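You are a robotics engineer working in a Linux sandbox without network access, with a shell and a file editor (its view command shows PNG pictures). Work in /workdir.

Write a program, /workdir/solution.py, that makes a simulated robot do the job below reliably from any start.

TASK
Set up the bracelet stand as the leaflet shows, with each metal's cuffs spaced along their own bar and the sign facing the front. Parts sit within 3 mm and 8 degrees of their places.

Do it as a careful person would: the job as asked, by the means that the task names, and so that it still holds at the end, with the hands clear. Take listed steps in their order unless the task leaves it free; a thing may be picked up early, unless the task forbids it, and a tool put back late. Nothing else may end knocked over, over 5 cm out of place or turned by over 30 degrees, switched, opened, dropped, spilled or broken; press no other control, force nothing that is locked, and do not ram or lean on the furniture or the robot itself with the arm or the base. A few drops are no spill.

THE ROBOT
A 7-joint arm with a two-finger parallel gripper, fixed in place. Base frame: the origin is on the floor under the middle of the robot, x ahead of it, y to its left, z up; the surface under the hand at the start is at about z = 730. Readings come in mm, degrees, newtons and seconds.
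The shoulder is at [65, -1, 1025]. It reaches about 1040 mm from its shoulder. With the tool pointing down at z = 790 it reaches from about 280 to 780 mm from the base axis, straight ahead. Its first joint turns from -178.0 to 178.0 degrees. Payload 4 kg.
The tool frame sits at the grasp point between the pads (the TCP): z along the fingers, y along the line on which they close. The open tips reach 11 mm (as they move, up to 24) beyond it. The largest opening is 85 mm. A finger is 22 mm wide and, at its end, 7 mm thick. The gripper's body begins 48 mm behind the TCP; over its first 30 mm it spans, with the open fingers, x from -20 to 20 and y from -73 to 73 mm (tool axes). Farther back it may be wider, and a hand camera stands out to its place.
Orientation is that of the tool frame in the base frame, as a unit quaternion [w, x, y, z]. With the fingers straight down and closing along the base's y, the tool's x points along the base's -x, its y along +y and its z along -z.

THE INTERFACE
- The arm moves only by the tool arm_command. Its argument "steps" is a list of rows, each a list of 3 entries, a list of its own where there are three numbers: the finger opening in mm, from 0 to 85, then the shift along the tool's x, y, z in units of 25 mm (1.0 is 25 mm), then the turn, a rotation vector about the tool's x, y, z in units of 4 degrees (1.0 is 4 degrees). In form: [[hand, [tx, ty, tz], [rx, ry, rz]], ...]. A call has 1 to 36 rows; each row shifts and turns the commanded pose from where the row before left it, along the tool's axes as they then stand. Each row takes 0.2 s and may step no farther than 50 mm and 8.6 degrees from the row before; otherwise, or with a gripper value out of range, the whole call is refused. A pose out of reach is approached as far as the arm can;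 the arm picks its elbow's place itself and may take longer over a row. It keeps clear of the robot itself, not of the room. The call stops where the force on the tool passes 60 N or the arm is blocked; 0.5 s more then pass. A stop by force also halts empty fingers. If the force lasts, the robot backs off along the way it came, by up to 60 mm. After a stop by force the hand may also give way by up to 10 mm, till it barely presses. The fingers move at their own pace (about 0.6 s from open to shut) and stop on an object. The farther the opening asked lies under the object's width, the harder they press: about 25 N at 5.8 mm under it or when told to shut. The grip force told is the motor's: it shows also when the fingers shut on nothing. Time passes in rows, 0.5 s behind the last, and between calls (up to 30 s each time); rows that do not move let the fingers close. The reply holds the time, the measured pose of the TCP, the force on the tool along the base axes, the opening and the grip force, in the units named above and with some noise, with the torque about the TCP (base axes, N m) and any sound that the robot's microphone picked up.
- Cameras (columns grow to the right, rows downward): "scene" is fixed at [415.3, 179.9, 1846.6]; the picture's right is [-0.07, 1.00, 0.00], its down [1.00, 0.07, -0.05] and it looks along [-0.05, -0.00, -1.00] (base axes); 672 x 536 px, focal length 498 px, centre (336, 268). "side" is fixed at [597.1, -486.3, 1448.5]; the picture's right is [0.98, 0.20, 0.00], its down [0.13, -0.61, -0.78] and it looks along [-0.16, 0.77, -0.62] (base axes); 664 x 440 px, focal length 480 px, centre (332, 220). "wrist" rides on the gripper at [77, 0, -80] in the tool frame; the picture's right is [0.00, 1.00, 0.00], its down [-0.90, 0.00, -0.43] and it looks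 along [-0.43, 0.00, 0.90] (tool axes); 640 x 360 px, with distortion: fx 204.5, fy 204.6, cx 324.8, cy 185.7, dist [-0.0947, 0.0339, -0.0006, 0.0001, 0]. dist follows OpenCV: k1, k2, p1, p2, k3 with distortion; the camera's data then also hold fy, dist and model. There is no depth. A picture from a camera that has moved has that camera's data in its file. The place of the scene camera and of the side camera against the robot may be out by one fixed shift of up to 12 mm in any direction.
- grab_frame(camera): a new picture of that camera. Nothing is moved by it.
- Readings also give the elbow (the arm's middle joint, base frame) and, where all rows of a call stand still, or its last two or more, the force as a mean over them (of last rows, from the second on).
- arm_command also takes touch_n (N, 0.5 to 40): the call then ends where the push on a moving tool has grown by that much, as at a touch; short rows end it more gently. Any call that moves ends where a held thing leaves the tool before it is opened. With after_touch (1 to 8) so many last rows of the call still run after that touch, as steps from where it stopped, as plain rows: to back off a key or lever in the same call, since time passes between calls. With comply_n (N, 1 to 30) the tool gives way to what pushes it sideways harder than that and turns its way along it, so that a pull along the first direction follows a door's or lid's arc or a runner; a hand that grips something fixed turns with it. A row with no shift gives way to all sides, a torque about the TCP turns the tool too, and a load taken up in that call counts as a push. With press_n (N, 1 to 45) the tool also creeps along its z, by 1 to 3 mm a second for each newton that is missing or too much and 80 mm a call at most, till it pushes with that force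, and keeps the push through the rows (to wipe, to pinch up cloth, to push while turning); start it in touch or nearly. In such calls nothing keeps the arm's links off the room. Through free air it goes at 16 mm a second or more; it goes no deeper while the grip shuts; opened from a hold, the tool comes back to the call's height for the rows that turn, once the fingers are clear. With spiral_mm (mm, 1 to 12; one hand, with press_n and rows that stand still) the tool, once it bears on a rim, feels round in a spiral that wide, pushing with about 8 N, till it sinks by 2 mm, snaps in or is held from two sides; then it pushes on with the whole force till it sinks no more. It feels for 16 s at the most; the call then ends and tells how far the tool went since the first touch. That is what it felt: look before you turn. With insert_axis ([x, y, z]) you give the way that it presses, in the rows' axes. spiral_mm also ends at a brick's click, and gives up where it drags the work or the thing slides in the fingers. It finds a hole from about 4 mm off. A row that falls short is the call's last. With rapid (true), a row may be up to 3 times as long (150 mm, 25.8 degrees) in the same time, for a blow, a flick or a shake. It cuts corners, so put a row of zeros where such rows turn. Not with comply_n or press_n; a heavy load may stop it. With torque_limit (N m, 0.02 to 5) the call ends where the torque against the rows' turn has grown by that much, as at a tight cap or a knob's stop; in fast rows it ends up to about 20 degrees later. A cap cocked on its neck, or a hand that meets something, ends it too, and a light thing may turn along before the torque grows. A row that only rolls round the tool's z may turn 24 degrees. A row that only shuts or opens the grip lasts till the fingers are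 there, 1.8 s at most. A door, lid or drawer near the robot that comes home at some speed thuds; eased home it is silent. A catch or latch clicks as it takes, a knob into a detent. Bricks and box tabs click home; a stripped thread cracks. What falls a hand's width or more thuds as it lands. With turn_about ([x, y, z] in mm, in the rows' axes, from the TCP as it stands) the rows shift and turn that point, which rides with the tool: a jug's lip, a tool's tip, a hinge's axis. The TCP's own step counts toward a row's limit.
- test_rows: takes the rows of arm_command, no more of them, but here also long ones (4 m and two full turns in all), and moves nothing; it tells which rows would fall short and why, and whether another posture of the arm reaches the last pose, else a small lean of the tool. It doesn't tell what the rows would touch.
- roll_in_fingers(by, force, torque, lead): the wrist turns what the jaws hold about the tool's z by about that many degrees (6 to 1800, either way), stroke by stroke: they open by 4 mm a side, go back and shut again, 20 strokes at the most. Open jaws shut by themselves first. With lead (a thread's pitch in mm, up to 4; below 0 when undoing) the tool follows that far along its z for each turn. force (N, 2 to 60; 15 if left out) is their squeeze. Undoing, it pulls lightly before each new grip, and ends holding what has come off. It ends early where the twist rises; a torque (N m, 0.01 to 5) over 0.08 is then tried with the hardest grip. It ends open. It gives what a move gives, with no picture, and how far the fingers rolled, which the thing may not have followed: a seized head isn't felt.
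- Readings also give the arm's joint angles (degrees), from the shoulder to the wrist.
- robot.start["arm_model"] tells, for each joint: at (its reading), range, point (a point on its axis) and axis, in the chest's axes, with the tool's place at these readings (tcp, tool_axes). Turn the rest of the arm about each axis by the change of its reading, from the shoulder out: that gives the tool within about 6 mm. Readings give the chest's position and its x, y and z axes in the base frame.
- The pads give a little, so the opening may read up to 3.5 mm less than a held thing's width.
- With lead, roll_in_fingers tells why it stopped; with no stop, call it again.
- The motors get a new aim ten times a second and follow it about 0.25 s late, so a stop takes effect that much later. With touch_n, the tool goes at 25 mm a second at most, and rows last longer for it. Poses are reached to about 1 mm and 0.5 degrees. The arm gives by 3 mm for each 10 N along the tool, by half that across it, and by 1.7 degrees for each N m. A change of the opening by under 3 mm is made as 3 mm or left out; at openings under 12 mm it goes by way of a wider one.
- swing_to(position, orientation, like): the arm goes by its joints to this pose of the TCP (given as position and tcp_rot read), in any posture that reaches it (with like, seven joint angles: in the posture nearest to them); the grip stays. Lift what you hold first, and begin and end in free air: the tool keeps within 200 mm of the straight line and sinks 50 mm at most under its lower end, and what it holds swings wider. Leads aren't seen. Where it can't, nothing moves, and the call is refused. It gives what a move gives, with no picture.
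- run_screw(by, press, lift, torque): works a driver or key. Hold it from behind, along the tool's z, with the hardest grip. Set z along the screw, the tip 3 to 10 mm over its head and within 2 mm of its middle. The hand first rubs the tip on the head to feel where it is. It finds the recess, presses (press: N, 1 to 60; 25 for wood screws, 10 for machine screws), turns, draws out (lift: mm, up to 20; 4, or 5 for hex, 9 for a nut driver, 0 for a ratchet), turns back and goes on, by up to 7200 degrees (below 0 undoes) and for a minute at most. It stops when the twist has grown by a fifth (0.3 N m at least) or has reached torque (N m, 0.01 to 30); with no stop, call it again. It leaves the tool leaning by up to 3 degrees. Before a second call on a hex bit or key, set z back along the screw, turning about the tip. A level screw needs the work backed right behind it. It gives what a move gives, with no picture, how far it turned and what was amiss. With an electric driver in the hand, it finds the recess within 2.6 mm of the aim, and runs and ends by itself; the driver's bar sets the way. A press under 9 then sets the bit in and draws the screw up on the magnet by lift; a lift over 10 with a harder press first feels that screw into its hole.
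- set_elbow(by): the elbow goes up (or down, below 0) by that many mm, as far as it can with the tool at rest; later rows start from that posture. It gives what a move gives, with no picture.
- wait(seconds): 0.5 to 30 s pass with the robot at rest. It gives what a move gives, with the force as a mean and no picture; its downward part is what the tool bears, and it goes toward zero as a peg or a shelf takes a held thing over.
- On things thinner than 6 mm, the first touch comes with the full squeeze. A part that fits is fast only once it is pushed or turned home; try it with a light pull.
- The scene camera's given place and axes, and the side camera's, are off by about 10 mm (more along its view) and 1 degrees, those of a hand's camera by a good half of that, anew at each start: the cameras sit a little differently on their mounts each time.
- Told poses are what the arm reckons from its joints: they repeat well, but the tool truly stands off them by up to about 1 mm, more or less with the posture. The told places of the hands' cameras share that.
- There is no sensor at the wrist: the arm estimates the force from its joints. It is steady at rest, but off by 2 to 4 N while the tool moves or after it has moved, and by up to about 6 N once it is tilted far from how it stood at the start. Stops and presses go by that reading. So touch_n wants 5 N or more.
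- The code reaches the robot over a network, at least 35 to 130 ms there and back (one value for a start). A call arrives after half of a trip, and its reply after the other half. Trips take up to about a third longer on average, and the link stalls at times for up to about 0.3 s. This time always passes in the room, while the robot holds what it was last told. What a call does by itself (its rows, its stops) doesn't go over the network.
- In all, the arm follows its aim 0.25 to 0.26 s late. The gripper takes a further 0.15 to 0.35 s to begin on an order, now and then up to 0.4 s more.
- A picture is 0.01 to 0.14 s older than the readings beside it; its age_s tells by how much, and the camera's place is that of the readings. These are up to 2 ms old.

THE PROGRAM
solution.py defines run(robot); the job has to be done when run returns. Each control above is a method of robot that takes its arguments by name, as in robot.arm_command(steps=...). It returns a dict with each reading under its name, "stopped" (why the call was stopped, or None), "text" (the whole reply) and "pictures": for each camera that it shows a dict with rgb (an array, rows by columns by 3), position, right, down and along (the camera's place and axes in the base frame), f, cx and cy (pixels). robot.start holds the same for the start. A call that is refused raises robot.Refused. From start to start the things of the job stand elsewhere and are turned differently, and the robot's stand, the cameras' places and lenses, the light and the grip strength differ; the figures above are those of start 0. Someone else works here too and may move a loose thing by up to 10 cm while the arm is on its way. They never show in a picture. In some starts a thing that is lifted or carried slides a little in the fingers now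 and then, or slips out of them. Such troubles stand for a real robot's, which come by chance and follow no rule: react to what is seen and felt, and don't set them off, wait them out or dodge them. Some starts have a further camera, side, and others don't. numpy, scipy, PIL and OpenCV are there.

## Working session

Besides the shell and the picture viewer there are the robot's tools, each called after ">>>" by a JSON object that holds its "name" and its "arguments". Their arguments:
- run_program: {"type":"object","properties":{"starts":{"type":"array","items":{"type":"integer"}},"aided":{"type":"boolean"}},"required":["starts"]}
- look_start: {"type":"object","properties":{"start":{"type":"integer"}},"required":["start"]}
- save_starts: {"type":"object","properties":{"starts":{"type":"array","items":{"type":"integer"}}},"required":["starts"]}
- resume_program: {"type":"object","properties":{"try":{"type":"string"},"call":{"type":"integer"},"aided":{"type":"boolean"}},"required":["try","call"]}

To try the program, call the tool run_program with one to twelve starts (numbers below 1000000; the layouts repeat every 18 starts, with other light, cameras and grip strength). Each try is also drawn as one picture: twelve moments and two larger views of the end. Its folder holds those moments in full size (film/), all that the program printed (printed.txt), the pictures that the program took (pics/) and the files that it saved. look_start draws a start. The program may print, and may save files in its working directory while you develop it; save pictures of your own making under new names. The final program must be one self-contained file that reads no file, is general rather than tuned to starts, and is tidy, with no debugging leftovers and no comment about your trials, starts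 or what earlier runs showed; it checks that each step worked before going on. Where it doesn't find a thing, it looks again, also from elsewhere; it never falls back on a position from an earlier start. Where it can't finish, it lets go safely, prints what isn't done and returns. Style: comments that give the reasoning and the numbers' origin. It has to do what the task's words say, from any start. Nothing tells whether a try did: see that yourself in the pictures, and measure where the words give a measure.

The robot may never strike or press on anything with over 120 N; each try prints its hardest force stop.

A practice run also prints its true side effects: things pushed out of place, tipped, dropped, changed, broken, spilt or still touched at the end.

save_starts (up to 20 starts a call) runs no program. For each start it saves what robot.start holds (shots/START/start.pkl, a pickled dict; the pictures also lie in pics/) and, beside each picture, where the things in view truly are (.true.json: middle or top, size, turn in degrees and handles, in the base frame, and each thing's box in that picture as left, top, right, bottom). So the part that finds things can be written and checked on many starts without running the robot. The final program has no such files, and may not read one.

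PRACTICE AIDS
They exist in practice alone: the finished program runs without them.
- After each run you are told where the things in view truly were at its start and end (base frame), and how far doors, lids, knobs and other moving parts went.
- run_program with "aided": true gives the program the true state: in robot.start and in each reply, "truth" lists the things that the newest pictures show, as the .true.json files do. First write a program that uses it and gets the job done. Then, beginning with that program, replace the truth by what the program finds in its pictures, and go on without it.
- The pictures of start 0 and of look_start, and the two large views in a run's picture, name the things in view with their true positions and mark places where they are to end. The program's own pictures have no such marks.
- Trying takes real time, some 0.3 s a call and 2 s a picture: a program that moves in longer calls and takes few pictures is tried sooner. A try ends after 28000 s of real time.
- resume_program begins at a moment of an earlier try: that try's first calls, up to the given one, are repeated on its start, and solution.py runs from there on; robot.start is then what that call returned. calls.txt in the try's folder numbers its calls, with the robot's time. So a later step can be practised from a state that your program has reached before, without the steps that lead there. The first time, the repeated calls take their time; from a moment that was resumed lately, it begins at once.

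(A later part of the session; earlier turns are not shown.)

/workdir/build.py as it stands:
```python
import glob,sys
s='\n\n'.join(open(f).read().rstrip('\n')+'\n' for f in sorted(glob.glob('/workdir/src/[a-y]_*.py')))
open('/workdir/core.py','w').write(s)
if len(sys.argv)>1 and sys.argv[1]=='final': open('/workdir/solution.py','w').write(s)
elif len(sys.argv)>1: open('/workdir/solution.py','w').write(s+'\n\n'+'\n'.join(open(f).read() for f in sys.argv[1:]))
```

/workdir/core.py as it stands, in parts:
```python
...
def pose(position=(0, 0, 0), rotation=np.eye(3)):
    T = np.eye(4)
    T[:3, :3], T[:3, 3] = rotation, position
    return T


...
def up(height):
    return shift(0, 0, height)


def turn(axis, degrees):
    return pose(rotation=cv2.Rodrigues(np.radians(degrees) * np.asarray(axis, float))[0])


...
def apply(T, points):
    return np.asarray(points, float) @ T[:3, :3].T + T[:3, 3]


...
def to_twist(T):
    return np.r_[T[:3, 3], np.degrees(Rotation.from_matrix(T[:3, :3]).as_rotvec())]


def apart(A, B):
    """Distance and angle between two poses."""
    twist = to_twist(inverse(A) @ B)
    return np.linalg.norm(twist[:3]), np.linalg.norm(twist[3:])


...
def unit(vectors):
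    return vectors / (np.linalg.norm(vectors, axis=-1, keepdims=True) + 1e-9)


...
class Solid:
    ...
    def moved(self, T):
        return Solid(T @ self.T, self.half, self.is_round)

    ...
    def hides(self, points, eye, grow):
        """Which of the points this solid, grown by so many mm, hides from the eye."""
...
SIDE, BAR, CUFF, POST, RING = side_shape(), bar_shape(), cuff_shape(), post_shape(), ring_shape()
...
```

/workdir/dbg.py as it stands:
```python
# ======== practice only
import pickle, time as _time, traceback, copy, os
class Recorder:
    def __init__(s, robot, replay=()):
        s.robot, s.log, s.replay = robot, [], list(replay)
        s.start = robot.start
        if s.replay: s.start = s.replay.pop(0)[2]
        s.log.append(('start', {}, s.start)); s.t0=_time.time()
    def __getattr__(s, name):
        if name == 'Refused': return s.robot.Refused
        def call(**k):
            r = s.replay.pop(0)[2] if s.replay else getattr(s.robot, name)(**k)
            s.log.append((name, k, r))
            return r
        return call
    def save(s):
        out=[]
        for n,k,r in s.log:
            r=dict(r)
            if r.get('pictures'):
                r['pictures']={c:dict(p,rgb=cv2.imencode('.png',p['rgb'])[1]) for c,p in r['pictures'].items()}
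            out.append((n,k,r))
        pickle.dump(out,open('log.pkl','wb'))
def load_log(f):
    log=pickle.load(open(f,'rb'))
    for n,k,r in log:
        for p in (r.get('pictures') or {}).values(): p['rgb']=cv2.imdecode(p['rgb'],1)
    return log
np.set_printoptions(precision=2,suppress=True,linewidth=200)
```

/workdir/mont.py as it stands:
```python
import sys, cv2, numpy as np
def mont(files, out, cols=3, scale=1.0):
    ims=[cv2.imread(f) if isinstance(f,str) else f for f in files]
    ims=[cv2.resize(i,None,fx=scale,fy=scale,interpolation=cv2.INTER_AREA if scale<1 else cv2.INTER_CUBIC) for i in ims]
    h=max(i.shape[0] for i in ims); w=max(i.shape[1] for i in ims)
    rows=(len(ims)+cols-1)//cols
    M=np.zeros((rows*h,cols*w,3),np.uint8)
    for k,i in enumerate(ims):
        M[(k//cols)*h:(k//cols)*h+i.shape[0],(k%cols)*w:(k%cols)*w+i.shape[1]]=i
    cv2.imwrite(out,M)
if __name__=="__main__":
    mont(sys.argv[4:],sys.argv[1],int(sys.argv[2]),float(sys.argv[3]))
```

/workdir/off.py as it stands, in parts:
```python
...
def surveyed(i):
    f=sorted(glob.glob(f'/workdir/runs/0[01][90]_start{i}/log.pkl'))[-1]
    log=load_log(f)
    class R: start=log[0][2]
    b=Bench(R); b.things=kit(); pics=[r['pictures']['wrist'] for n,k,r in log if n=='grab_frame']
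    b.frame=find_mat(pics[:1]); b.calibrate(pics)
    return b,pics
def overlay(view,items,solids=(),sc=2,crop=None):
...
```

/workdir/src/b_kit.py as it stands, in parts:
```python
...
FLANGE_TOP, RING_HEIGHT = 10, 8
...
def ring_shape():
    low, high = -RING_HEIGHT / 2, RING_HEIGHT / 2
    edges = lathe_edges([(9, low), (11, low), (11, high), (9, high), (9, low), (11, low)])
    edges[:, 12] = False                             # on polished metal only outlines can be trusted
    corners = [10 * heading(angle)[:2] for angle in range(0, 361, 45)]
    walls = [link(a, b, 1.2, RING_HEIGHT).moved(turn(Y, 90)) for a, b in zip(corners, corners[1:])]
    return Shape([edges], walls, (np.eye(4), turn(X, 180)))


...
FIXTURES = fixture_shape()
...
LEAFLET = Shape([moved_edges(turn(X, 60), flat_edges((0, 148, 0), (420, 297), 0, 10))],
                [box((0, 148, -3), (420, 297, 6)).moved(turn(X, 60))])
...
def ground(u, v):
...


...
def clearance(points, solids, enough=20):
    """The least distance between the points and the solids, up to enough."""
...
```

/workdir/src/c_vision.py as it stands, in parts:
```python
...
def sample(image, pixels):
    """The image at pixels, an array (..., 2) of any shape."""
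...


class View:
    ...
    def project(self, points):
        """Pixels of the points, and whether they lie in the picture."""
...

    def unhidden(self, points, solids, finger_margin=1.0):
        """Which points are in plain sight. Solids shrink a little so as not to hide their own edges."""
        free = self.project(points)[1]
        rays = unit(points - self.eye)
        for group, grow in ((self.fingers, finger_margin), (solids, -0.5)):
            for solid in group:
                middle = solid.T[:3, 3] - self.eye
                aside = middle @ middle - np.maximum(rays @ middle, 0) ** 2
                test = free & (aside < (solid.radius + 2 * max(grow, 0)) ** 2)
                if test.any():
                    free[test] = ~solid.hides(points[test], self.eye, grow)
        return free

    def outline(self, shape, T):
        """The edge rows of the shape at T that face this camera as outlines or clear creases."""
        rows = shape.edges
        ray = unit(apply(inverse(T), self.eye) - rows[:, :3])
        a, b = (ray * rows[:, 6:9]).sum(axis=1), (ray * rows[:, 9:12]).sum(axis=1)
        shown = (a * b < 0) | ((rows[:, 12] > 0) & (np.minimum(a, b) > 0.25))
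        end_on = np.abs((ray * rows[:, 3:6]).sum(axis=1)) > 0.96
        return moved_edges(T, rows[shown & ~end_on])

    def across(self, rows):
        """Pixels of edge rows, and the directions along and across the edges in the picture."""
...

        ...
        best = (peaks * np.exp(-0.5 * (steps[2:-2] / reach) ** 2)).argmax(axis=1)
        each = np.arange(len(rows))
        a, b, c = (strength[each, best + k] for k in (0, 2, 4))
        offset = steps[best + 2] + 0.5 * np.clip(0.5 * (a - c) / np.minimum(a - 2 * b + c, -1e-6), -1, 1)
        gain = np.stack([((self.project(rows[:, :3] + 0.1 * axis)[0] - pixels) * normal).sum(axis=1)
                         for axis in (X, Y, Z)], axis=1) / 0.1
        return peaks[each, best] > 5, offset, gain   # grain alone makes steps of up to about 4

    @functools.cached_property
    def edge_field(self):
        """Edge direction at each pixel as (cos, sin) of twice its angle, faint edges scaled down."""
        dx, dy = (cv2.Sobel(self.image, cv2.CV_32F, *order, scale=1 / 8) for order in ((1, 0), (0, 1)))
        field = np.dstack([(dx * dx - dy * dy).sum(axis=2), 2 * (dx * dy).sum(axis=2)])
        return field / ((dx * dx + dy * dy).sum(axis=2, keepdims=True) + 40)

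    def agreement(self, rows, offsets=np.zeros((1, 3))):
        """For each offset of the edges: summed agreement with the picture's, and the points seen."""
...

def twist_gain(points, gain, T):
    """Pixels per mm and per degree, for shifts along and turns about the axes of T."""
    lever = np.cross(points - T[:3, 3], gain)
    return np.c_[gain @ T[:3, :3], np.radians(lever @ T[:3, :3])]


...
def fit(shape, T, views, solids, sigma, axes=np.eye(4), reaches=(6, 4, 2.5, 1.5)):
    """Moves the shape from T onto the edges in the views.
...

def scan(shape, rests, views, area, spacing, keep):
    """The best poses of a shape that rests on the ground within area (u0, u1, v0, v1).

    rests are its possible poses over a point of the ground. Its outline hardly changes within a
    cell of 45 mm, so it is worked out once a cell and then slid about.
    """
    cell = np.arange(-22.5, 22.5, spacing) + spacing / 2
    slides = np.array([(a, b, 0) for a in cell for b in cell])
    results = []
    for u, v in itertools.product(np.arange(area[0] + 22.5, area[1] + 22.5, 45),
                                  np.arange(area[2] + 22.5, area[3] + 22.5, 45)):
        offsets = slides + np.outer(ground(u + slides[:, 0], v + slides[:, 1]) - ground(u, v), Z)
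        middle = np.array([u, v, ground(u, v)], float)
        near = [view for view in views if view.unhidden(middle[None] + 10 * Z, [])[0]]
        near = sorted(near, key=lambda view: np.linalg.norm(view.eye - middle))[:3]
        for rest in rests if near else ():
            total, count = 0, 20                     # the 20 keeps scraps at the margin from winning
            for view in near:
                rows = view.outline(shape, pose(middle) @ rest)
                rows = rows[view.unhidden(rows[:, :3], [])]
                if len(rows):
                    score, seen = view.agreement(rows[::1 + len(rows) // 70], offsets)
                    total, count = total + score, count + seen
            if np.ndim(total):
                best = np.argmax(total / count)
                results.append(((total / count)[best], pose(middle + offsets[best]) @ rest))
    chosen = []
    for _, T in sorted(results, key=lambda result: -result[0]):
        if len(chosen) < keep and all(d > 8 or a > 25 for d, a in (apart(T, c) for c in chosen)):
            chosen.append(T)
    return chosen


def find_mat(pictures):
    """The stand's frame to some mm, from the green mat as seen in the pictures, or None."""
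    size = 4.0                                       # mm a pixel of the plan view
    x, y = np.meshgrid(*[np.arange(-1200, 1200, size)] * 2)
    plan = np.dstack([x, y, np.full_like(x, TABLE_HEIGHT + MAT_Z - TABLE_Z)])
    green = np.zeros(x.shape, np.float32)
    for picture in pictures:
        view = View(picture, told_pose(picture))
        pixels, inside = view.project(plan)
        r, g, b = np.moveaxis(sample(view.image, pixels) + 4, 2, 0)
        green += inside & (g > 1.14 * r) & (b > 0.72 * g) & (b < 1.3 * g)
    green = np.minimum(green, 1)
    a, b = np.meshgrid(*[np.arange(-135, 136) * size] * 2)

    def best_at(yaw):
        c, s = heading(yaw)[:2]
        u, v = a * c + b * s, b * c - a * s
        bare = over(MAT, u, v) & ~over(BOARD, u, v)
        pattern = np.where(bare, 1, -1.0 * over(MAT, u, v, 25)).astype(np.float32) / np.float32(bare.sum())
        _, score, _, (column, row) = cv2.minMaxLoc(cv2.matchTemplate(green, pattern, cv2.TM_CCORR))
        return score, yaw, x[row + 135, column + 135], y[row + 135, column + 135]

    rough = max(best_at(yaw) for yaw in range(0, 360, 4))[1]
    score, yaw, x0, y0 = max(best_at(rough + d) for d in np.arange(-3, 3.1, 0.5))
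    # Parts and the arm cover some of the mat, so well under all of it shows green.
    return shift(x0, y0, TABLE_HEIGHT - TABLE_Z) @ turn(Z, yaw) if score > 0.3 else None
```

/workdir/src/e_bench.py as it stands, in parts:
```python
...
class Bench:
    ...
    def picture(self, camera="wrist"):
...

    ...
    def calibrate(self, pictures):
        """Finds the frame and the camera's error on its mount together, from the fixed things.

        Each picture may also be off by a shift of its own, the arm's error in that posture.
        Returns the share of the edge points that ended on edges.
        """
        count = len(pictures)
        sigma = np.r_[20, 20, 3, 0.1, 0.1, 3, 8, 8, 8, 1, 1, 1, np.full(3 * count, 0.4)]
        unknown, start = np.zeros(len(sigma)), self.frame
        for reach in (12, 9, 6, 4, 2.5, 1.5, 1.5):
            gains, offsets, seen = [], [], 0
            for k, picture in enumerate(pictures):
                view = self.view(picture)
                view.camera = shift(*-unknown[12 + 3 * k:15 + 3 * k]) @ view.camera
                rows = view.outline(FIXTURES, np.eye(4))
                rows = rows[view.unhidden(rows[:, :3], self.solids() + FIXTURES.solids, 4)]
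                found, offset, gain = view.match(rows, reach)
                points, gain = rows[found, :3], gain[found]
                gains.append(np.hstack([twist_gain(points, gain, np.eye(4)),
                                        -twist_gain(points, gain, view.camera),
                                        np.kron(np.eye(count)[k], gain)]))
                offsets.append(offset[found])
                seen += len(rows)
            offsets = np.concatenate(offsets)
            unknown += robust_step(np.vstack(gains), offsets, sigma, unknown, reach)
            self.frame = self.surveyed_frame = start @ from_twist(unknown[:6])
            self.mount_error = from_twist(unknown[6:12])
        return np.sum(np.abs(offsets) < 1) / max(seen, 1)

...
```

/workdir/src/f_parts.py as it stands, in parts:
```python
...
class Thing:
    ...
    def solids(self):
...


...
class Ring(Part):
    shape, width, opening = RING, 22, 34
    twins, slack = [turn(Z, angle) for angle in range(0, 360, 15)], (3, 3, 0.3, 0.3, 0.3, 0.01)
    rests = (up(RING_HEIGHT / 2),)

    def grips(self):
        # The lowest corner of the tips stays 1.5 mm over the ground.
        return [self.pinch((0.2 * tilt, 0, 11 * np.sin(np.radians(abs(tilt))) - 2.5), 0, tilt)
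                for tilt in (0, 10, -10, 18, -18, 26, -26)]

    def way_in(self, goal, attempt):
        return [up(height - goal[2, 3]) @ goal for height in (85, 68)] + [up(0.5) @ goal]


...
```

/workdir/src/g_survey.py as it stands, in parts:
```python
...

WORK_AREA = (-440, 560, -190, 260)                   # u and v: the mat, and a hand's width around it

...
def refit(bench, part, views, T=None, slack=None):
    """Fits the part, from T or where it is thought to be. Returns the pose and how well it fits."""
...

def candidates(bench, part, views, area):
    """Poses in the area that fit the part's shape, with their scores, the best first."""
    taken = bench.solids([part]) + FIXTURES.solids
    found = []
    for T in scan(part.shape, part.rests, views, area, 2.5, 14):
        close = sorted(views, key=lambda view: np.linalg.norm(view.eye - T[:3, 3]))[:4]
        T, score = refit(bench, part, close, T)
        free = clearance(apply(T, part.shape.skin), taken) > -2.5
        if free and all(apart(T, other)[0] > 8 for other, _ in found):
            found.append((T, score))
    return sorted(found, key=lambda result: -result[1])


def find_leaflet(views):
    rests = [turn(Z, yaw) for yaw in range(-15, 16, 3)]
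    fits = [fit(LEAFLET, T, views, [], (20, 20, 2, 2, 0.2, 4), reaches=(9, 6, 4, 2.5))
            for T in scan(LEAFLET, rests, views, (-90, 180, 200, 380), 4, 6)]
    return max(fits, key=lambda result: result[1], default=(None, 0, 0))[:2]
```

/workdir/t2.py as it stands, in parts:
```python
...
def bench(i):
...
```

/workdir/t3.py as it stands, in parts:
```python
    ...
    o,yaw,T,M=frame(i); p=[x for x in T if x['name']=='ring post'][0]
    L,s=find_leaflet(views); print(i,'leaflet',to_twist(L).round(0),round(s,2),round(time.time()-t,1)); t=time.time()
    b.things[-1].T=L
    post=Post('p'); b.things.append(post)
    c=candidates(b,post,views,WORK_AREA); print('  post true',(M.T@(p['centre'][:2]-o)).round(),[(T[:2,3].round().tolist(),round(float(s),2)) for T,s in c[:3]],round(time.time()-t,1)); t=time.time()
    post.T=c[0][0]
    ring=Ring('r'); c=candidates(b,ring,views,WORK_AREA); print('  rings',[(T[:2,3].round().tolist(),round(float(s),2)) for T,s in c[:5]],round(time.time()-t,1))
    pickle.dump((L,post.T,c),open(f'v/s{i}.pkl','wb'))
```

View /workdir/v/a.png

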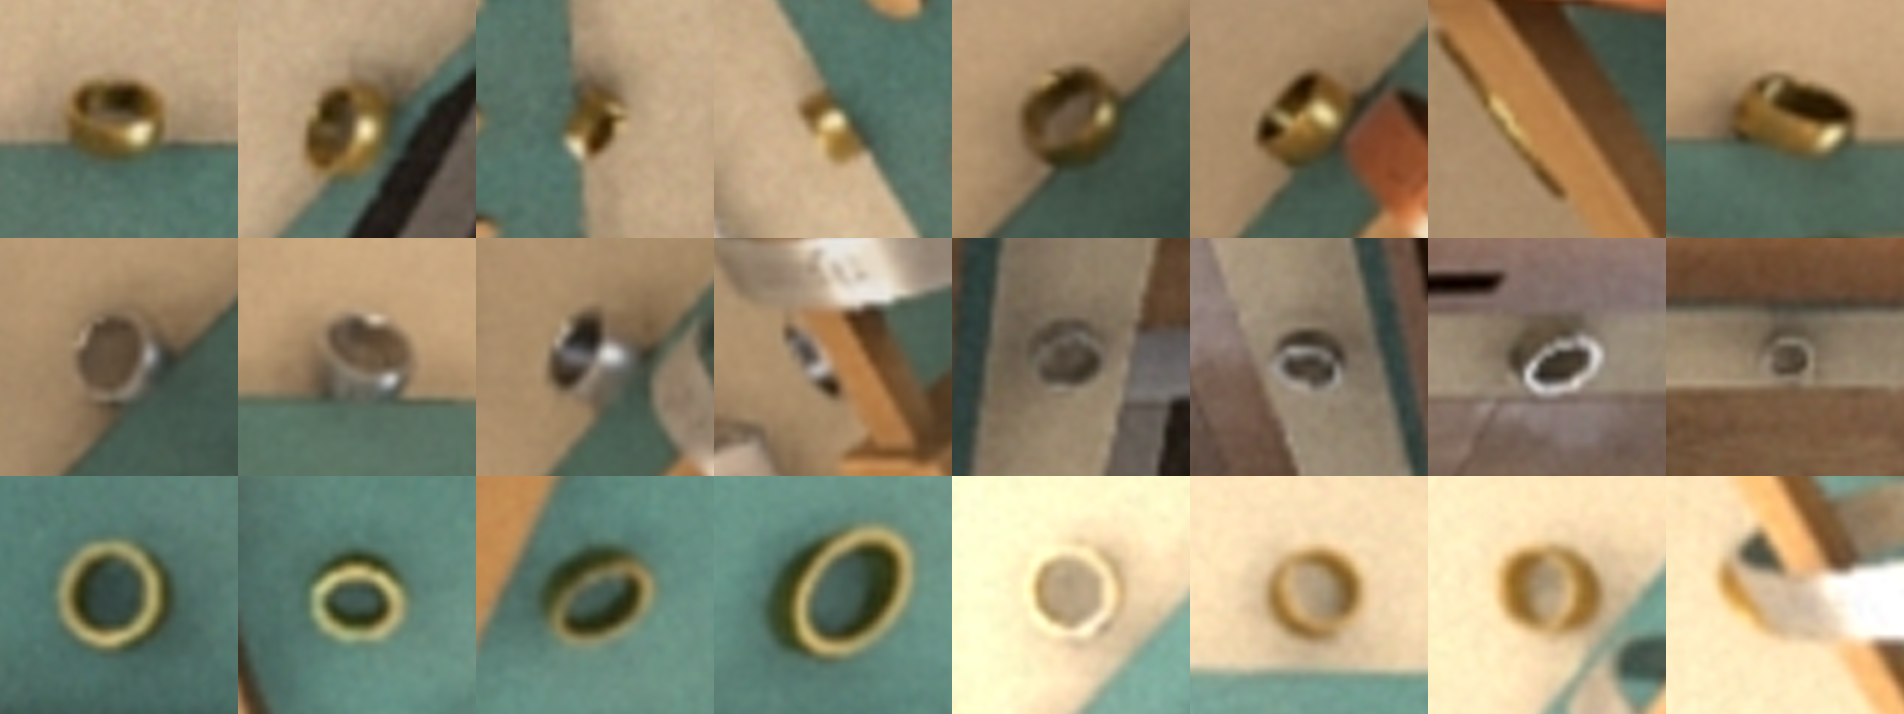

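View /workdir/v/b.png

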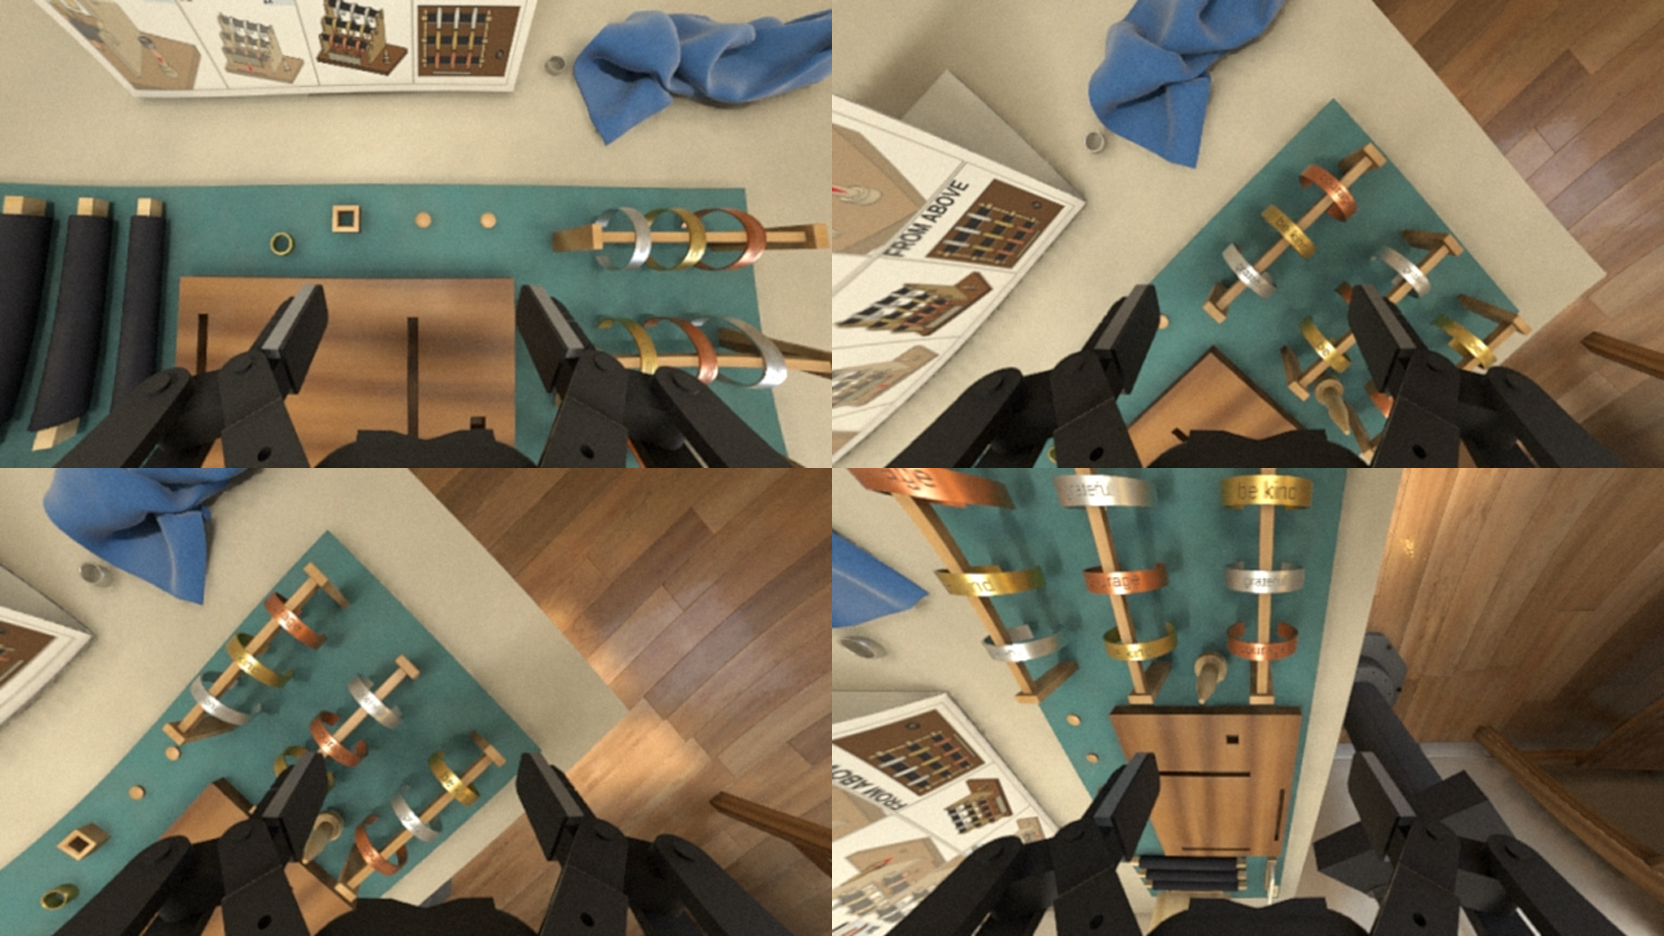

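```bash
cd /workdir && python3 - <<'E'
s=open('src/c_vision.py').read()
a=s.index('    def unhidden'); b=s.index('    def outline')
s=s[:a]+'''    def unhidden(self, points, solids, grow=-0.5):
        """Which points are in plain sight. Solids shrink a little so as not to hide their own edges."""
        free = self.project(points)[1]
        rays = unit(points - self.eye)
        for group, by in ((self.fingers, grow + 1.5), (solids, grow)):
            for solid in group:
                middle = solid.T[:3, 3] - self.eye
                aside = middle @ middle - np.maximum(rays @ middle, 0) ** 2
                test = free & (aside < (solid.radius + 2 * max(by, 0)) ** 2)
                if test.any():
                    free[test] = ~solid.hides(points[test], self.eye, by)
        return free

'''+s[b:]
a=s.index('    @functools.cached_property'); b=s.index('def twist_gain')
s=s[:a]+'''    def explain(self, solids):
        """Works out the picture's edges that are left when the solids and fixed edges are blanked.

        Each pixel of field holds the edge's direction as cos and sin of twice its angle, scaled
        down where the edge is faint, and whether the pixel counts.
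        """
        c, (height, width) = self.picture, self.image.shape[:2]
        lens = np.array([[c["f"], 0, c["cx"]], [0, c.get("fy", c["f"]), c["cy"]], [0, 0, 1]])
        grid = np.dstack(np.meshgrid(np.arange(0.5, width, 2), np.arange(0.5, height, 2)))
        rays = cv2.undistortPoints(grid.reshape(-1, 1, 2), lens, c.get("dist"))[:, 0]
        far = apply(self.camera, 2000 * np.c_[rays, np.ones(len(rays))])
        counts = self.unhidden(far, solids, 1.5).reshape(grid.shape[:2]).astype(np.uint8)
        counts = cv2.resize(counts, (width, height), interpolation=cv2.INTER_NEAREST)
        rows = FIXTURES.edges[self.project(FIXTURES.edges[:, :3])[1]]
        ends = [self.project(rows[:, :3] + by * rows[:, 3:6])[0] for by in (-5, 5)]
        cv2.polylines(counts, list(np.stack(ends, 1).round().astype(np.int32)), False, 0, 3)
        dx, dy = (cv2.Sobel(self.image, cv2.CV_32F, *order, scale=1 / 8) for order in ((1, 0), (0, 1)))
        field = np.dstack([(dx * dx - dy * dy).sum(axis=2), 2 * (dx * dy).sum(axis=2)])
        field /= (dx * dx + dy * dy).sum(axis=2, keepdims=True) + 40
        self.field = np.dstack([field * counts[..., None], counts])
        self.edge_counts = cv2.integral((np.linalg.norm(self.field[..., :2], axis=2) > 0.4).astype(np.uint8))

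    def is_busy(self, point, radius):
        """Whether enough edges are left within radius of the point for a thing to lie there."""
        (pixel,), (inside,) = self.project(point[None])
        reach = radius * self.picture["f"] / np.linalg.norm(point - self.eye)
        (x0, y0), (x1, y1) = np.clip([pixel - reach, pixel + reach], 0, self.image.shape[1::-1]).astype(int)
        sums = self.edge_counts
        return inside and sums[y1, x1] - sums[y0, x1] - sums[y1, x0] + sums[y0, x0] > 2 * reach

    def agreement(self, rows, offsets):
        """For each offset of the edges: summed agreement with the field, and the points that count."""
        _, _, normal = self.across(rows)
        doubled = np.c_[normal[:, 0] ** 2 - normal[:, 1] ** 2, 2 * normal[:, 0] * normal[:, 1]]
        pixels, inside = self.project(rows[:, :3] + offsets[:, None])
        field = sample(self.field, pixels) * inside[..., None]
        return (field[..., :2] * doubled).sum(axis=(1, 2)), field[..., 2].sum(axis=1)


'''+s[b:]
a=s.index('def scan'); b=s.index('def find_mat')
s=s[:a]+'''def scan(shape, rests, views, area, spacing, keep):
    """The best poses of a shape that rests on the ground within area (u0, u1, v0, v1).

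    rests are its possible poses over a point of the ground. Its outline hardly changes within a
    cell of 45 mm, so it is worked out once a cell and then slid about.
    """
    cell = np.arange(-22.5, 22.5, spacing) + spacing / 2
    slides = np.array([(a, b, 0) for a in cell for b in cell])
    radius = 22.5 + np.linalg.norm(shape.skin, axis=1).max()
    results = []
    for u, v in itertools.product(np.arange(area[0] + 22.5, area[1] + 22.5, 45),
                                  np.arange(area[2] + 22.5, area[3] + 22.5, 45)):
        offsets = slides + np.outer(ground(u + slides[:, 0], v + slides[:, 1]) - ground(u, v), Z)
        middle = np.array([u, v, ground(u, v)], float)
        near = [view for view in views if view.unhidden(middle[None] + 10 * Z, [])[0]]
        near = sorted(near, key=lambda view: np.linalg.norm(view.eye - middle))[:3]
        if 2 * sum(view.is_busy(middle, radius) for view in near) <= len(near):
            continue
        for rest in rests:
            total, count = np.zeros(len(offsets)), 25  # keeps scraps of an outline from winning
            T = pose(middle) @ rest
            for view in near:
                rows = view.outline(shape, T)
                rows = rows[view.unhidden(rows[:, :3], [s.moved(T) for s in shape.solids])]
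                if len(rows):
                    score, seen = view.agreement(rows[::1 + len(rows) // 60], offsets)
                    total, count = total + score, count + seen
            best = np.argmax(total / count)
            results.append(((total / count)[best], pose(offsets[best]) @ T))
    chosen = []
    for score, T in sorted(results, key=lambda result: -result[0]):
        rivals = sum(apart(T, other)[0] < 15 for other in chosen)
        if len(chosen) < keep and rivals < 3 and score > 0.08:
            chosen.append(T)
    return chosen


'''+s[b:]
open('src/c_vision.py','w').write(s)
s=open('src/e_bench.py').read()
s=s.replace("self.solids() + FIXTURES.solids, 4)]","self.solids() + FIXTURES.solids)]")
open('src/e_bench.py','w').write(s)
s=open('src/g_survey.py').read()
s=s.replace("WORK_AREA = (-440, 560, -190, 260)                   # u and v: the mat, and a hand's width around it","WORK_AREA = (-530, 595, -180, 405)                   # u and v: the table, as far back as the arm reaches")
a=s.index('def candidates')
s=s[:a]+'''def candidates(bench, part, views, area):
    """Poses in the area that fit the part's shape, with their scores, the best first."""
    others = bench.solids([part]) + FIXTURES.solids[2:]      # all but mat and board
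    for view in views:
        view.explain(others)
    found = []
    for T in scan(part.shape, part.rests, views, area, 2.5, 18):
        close = sorted(views, key=lambda view: np.linalg.norm(view.eye - T[:3, 3]))[:4]
        T, score = refit(bench, part, close, T)
        if clearance(apply(T, np.vstack([part.shape.skin, [0, 0, 0]])), others) > -2:
            found.append((T, score))
    found.sort(key=lambda result: -result[1])
    return [(T, score) for k, (T, score) in enumerate(found)
            if all(apart(T, better)[0] > 15 for better, _ in found[:k])]


def find_leaflet(bench, leaflet, views):
    for view in views:
        view.explain(bench.solids([leaflet]))
    rests = [up(6) @ turn(Z, yaw) for yaw in range(-20, 21, 4)]
    fits = [fit(LEAFLET, T, views, [], (20, 20, 1, 1, 0.2, 4), reaches=(9, 6, 4, 2.5))
            for T in scan(LEAFLET, rests, views, (-90, 135, 200, 380), 4, 6)]
    return max(fits, key=lambda result: result[1], default=(None, 0, 0))[:2]
'''
open('src/g_survey.py','w').write(s)
s=open('src/f_parts.py').read()
s=s.replace('''(3, 3, 0.3, 0.3, 0.3, 0.01)
    rests = (up(RING_HEIGHT / 2),)
''','''(2, 2, 1.5, 8, 8, 0.01)
    # Flat, leaning on an edge of the mat or board, or on its rim.
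    rests = [up(4)] + [up(11 * np.sin(np.radians(tilt)) + 4 * np.cos(np.radians(tilt)))
                       @ turn(Z, yaw) @ turn(Y, tilt) for tilt, yaws in ((40, (0, 90, 180, 270)),
                                                                         (90, (0, 45, 90, 135)))
                       for yaw in yaws]
''')
open('src/f_parts.py','w').write(s)
s=open('src/b_kit.py').read()
s=s.replace("    edges[:, 12] = False                             # on polished metal only outlines can be trusted\n","")
open('src/b_kit.py','w').write(s)
s=open('t3.py').read()
s=s.replace("find_leaflet(views); print(i,'leaflet',to_twist(L).round(0),round(s,2),round(time.time()-t,1))","find_leaflet(b,b.things[-1],views); print(i,'L',round(s,2),end='')")
s=s.replace("[(T[:2,3].round().tolist(),round(float(s),2)) for T,s in c[:5]]","[(*T[:3,3].round().astype(int).tolist(),int(np.degrees(np.arccos(T[2,2]))),round(float(s),2)) for T,s in c[:4]]")
s=s.replace("[(T[:2,3].round().tolist(),round(float(s),2)) for T,s in c[:3]]","[(*T[:2,3].round().astype(int).tolist(),round(float(s),2)) for T,s in c[:2]]")
open('t3.py','w').write(s)
E
export OMP_NUM_THREADS=1; python3 build.py; (python3 t3.py 0 1 2 3 4 5 6 7 8 > v/o1.txt 2>&1 &  python3 t3.py 9 10 11 12 13 14 15 16 17 > v/o2.txt 2>&1; wait); cat v/o1.txt v/o2.txt
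```

```text
0 L 0.99  post true [236. 167.] [(236, 168, 0.7), (543, 315, 0.49)] 3.8
  rings [(-339, -109, -7, 43, 0.89), (65, 179, -14, 4, 0.78), (128, -155, -24, 11, 0.76), (467, -166, -14, 41, 0.61)] 10.7
1 L 0.94  post true [  18. -151.] [(17, -151, 0.68), (575, 215, 0.53)] 3.2
  rings [(414, 399, -17, 40, 0.96), (501, 298, -18, 87, 0.68), (-332, -109, -7, 43, 0.68), (485, 296, -14, 92, 0.66)] 10.2
2 L 1.0  post true [214. 160.] [(213, 160, 0.84), (531, 305, 0.5)] 3.2
  rings [(-335, -109, -7, 42, 0.85), (315, 90, -13, 1, 0.81), (-8, 156, -16, 4, 0.7), (-181, -156, -17, 36, 0.58)] 9.0
3 L 1.0  post true [ 12. 162.] [(12, 162, 0.79), (541, 316, 0.49)] 3.2
  rings [(13, 273, -19, 60, 0.71), (128, 175, -15, 7, 0.69), (-34, 131, -16, 2, 0.67), (448, 286, -18, 49, 0.65)] 10.0
4 L 1.0  post true [ 177. -152.] [(177, -153, 0.74), (503, 397, 0.6)] 3.1
  rings [(-332, -109, -7, 44, 0.81), (400, 400, -18, 40, 0.75), (416, -34, -12, 31, 0.72), (493, 295, -16, 73, 0.71)] 10.0
5 L 1.0  post true [-16. 169.] [(-16, 169, 0.84), (522, 310, 0.53)] 3.3
  rings [(97, 303, -17, 53, 0.79), (403, 400, -18, 43, 0.77), (194, 135, -15, 5, 0.67), (-221, -155, -18, 35, 0.66)] 9.6
6 L 0.99  post true [236. 161.] [(236, 161, 0.88), (551, 394, 0.65)] 3.2
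  rings [(78, 130, -17, 18, 0.79), (526, 380, -16, 52, 0.72), (399, 401, -18, 41, 0.69), (429, 169, -13, 9, 0.68)] 9.6
7 L 1.0  post true [-135.  222.] [(-134, 222, 0.77), (541, 316, 0.48)] 3.3
  rings [(433, 67, -14, 4, 0.76), (204, 127, -14, 11, 0.75), (361, 390, -17, 48, 0.68), (511, 304, -16, 92, 0.52)] 11.4
8 L 1.0  post true [251. -23.] [(251, -23, 0.86), (575, 217, 0.69)] 3.4
  rings [(513, 300, -14, 75, 0.69), (261, 332, -23, 7, 0.69), (-30, 128, -10, 43, 0.64), (476, -167, -17, 37, 0.63)] 10.7
9 L 1.0  post true [-129.  235.] [(-128, 235, 0.73), (546, 393, 0.62)] 3.6
  rings [(520, 93, -22, 8, 0.66), (408, 287, -19, 45, 0.63), (259, 212, -24, 8, 0.63), (267, -87, -8, 96, 0.63)] 11.0
10 L 0.99  post true [198. 209.] [(198, 208, 0.78), (136, -181, 0.48)] 3.5
  rings [(-166, -155, -16, 40, 0.69), (-144, 211, -17, 41, 0.67), (316, 101, -12, 40, 0.64), (476, 288, -14, 87, 0.62)] 11.7
11 L 1.0  post true [-196.  218.] [(-195, 219, 0.74), (525, 305, 0.49)] 3.4
  rings [(416, 398, -17, 40, 0.96), (122, 196, -18, 44, 0.79), (-336, -109, -7, 42, 0.73), (-58, 167, -15, 10, 0.65)] 10.3
12 L 0.98  post true [-53. 175.] [(-53, 175, 0.77), (575, 218, 0.51)] 3.1
  rings [(404, 399, -17, 41, 0.96), (361, 196, -18, 43, 0.76), (235, 199, -20, 30, 0.68), (440, 284, -15, 47, 0.55)] 9.5
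13 L 0.96  post true [ 80. 164.] [(80, 164, 0.8), (475, 292, 0.47)] 3.1
  rings [(505, 302, -14, 98, 0.73), (-335, -109, -7, 42, 0.71), (42, 241, -24, 7, 0.7), (-95, 181, -14, 6, 0.58)] 10.3
14 L 0.99  post true [216. 226.] [(216, 226, 0.78), (575, 216, 0.7)] 3.3
  rings [(-340, -109, -7, 41, 0.78), (62, 288, -20, 56, 0.77), (-82, 162, -14, 7, 0.63), (298, -161, -23, 21, 0.62)] 9.8
15 L 0.99  post true [ 62. 201.] [(62, 201, 0.76), (531, 307, 0.57)] 3.2
  rings [(514, 297, -16, 79, 0.66), (177, 224, -23, 4, 0.65), (451, 280, -16, 45, 0.62), (-58, 145, -16, 1, 0.6)] 9.9
16 L 1.0  post true [ 119. -151.] [(120, -151, 0.77), (538, 311, 0.47)] 3.2
  rings [(-129, 189, -14, 2, 0.68), (219, 220, -24, 6, 0.67), (437, 282, -13, 46, 0.64), (512, 298, -15, 87, 0.58)] 10.2
17 L 0.99  post true [156. 142.] [(156, 142, 0.8), (479, 300, 0.38)] 3.4
  rings [(-339, -109, -7, 41, 0.75), (50, -151, -23, 15, 0.68), (-92, 178, -14, 10, 0.64), (467, 285, -15, 71, 0.62)] 10.4
```

```bash
cd /workdir && cat > t4.py <<'E'
from off import *
out=[]
for i,p,tilt in ((11,(122,196,-18),44),(8,(-30,128,-14),0),(7,(204,127,-14),0),(10,(-144,212,-23),0),(4,(416,-35,-14),0),(9,(259,211,-23),0)):
    b,pics=surveyed(i); views=[b.view(p) for p in pics]
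    vs=[v for v in sorted(views,key=lambda v:np.linalg.norm(v.eye-p)) if v.unhidden(np.array([p],float),[])[0]][:4]
    T,s,n=fit(RING,pose(p)@turn(X,-tilt),vs,b.solids()+FIXTURES.solids,(2,2,1.5,8,8,.01) if tilt else (2,2,.3,.3,.3,.01),reaches=(2.5,1.5,1.5))
    print(to_twist(T),s,n)
    out+=[overlay(v,[(RING,T)],FIXTURES.solids,sc=7,crop=(p,17)) for v in vs]+[np.zeros((238,238,3),np.uint8)]*(4-len(vs))
mont(out,'v/a.png',8,1)
# table outline
b,pics=surveyed(8); views=[b.view(p) for p in pics]
U,V=np.meshgrid(np.arange(-700,700,1.25),np.arange(750,-250,-1.25)); pts=np.dstack([U,V,np.full_like(U,-27.)])
from meas import grid
im=sample(views[0].picture['rgb'],views[0].project(pts)[0])[...,::-1].copy()
cv2.imwrite('v/b.png',grid(im,-700,750,1.25,100))
E
python3 t4.py
```

```text
[121.77 195.55 -17.52 -44.29  -0.15   0.06] 0.7873134328358209 268
[-29.86 128.19 -13.9   -0.01  -0.01  -0.  ] 0.5766871165644172 326
[203.49 127.17 -13.9   -0.01  -0.02  -0.  ] 0.6770186335403726 322
[-144.02  211.71  -22.93   -0.     -0.01   -0.  ] 0.6936936936936937 222
[415.82 -34.66 -14.11   0.01  -0.03  -0.  ] 0.5477031802120141 283
[259.55 211.41 -23.06  -0.01  -0.01  -0.  ] 0.6616541353383458 266
```

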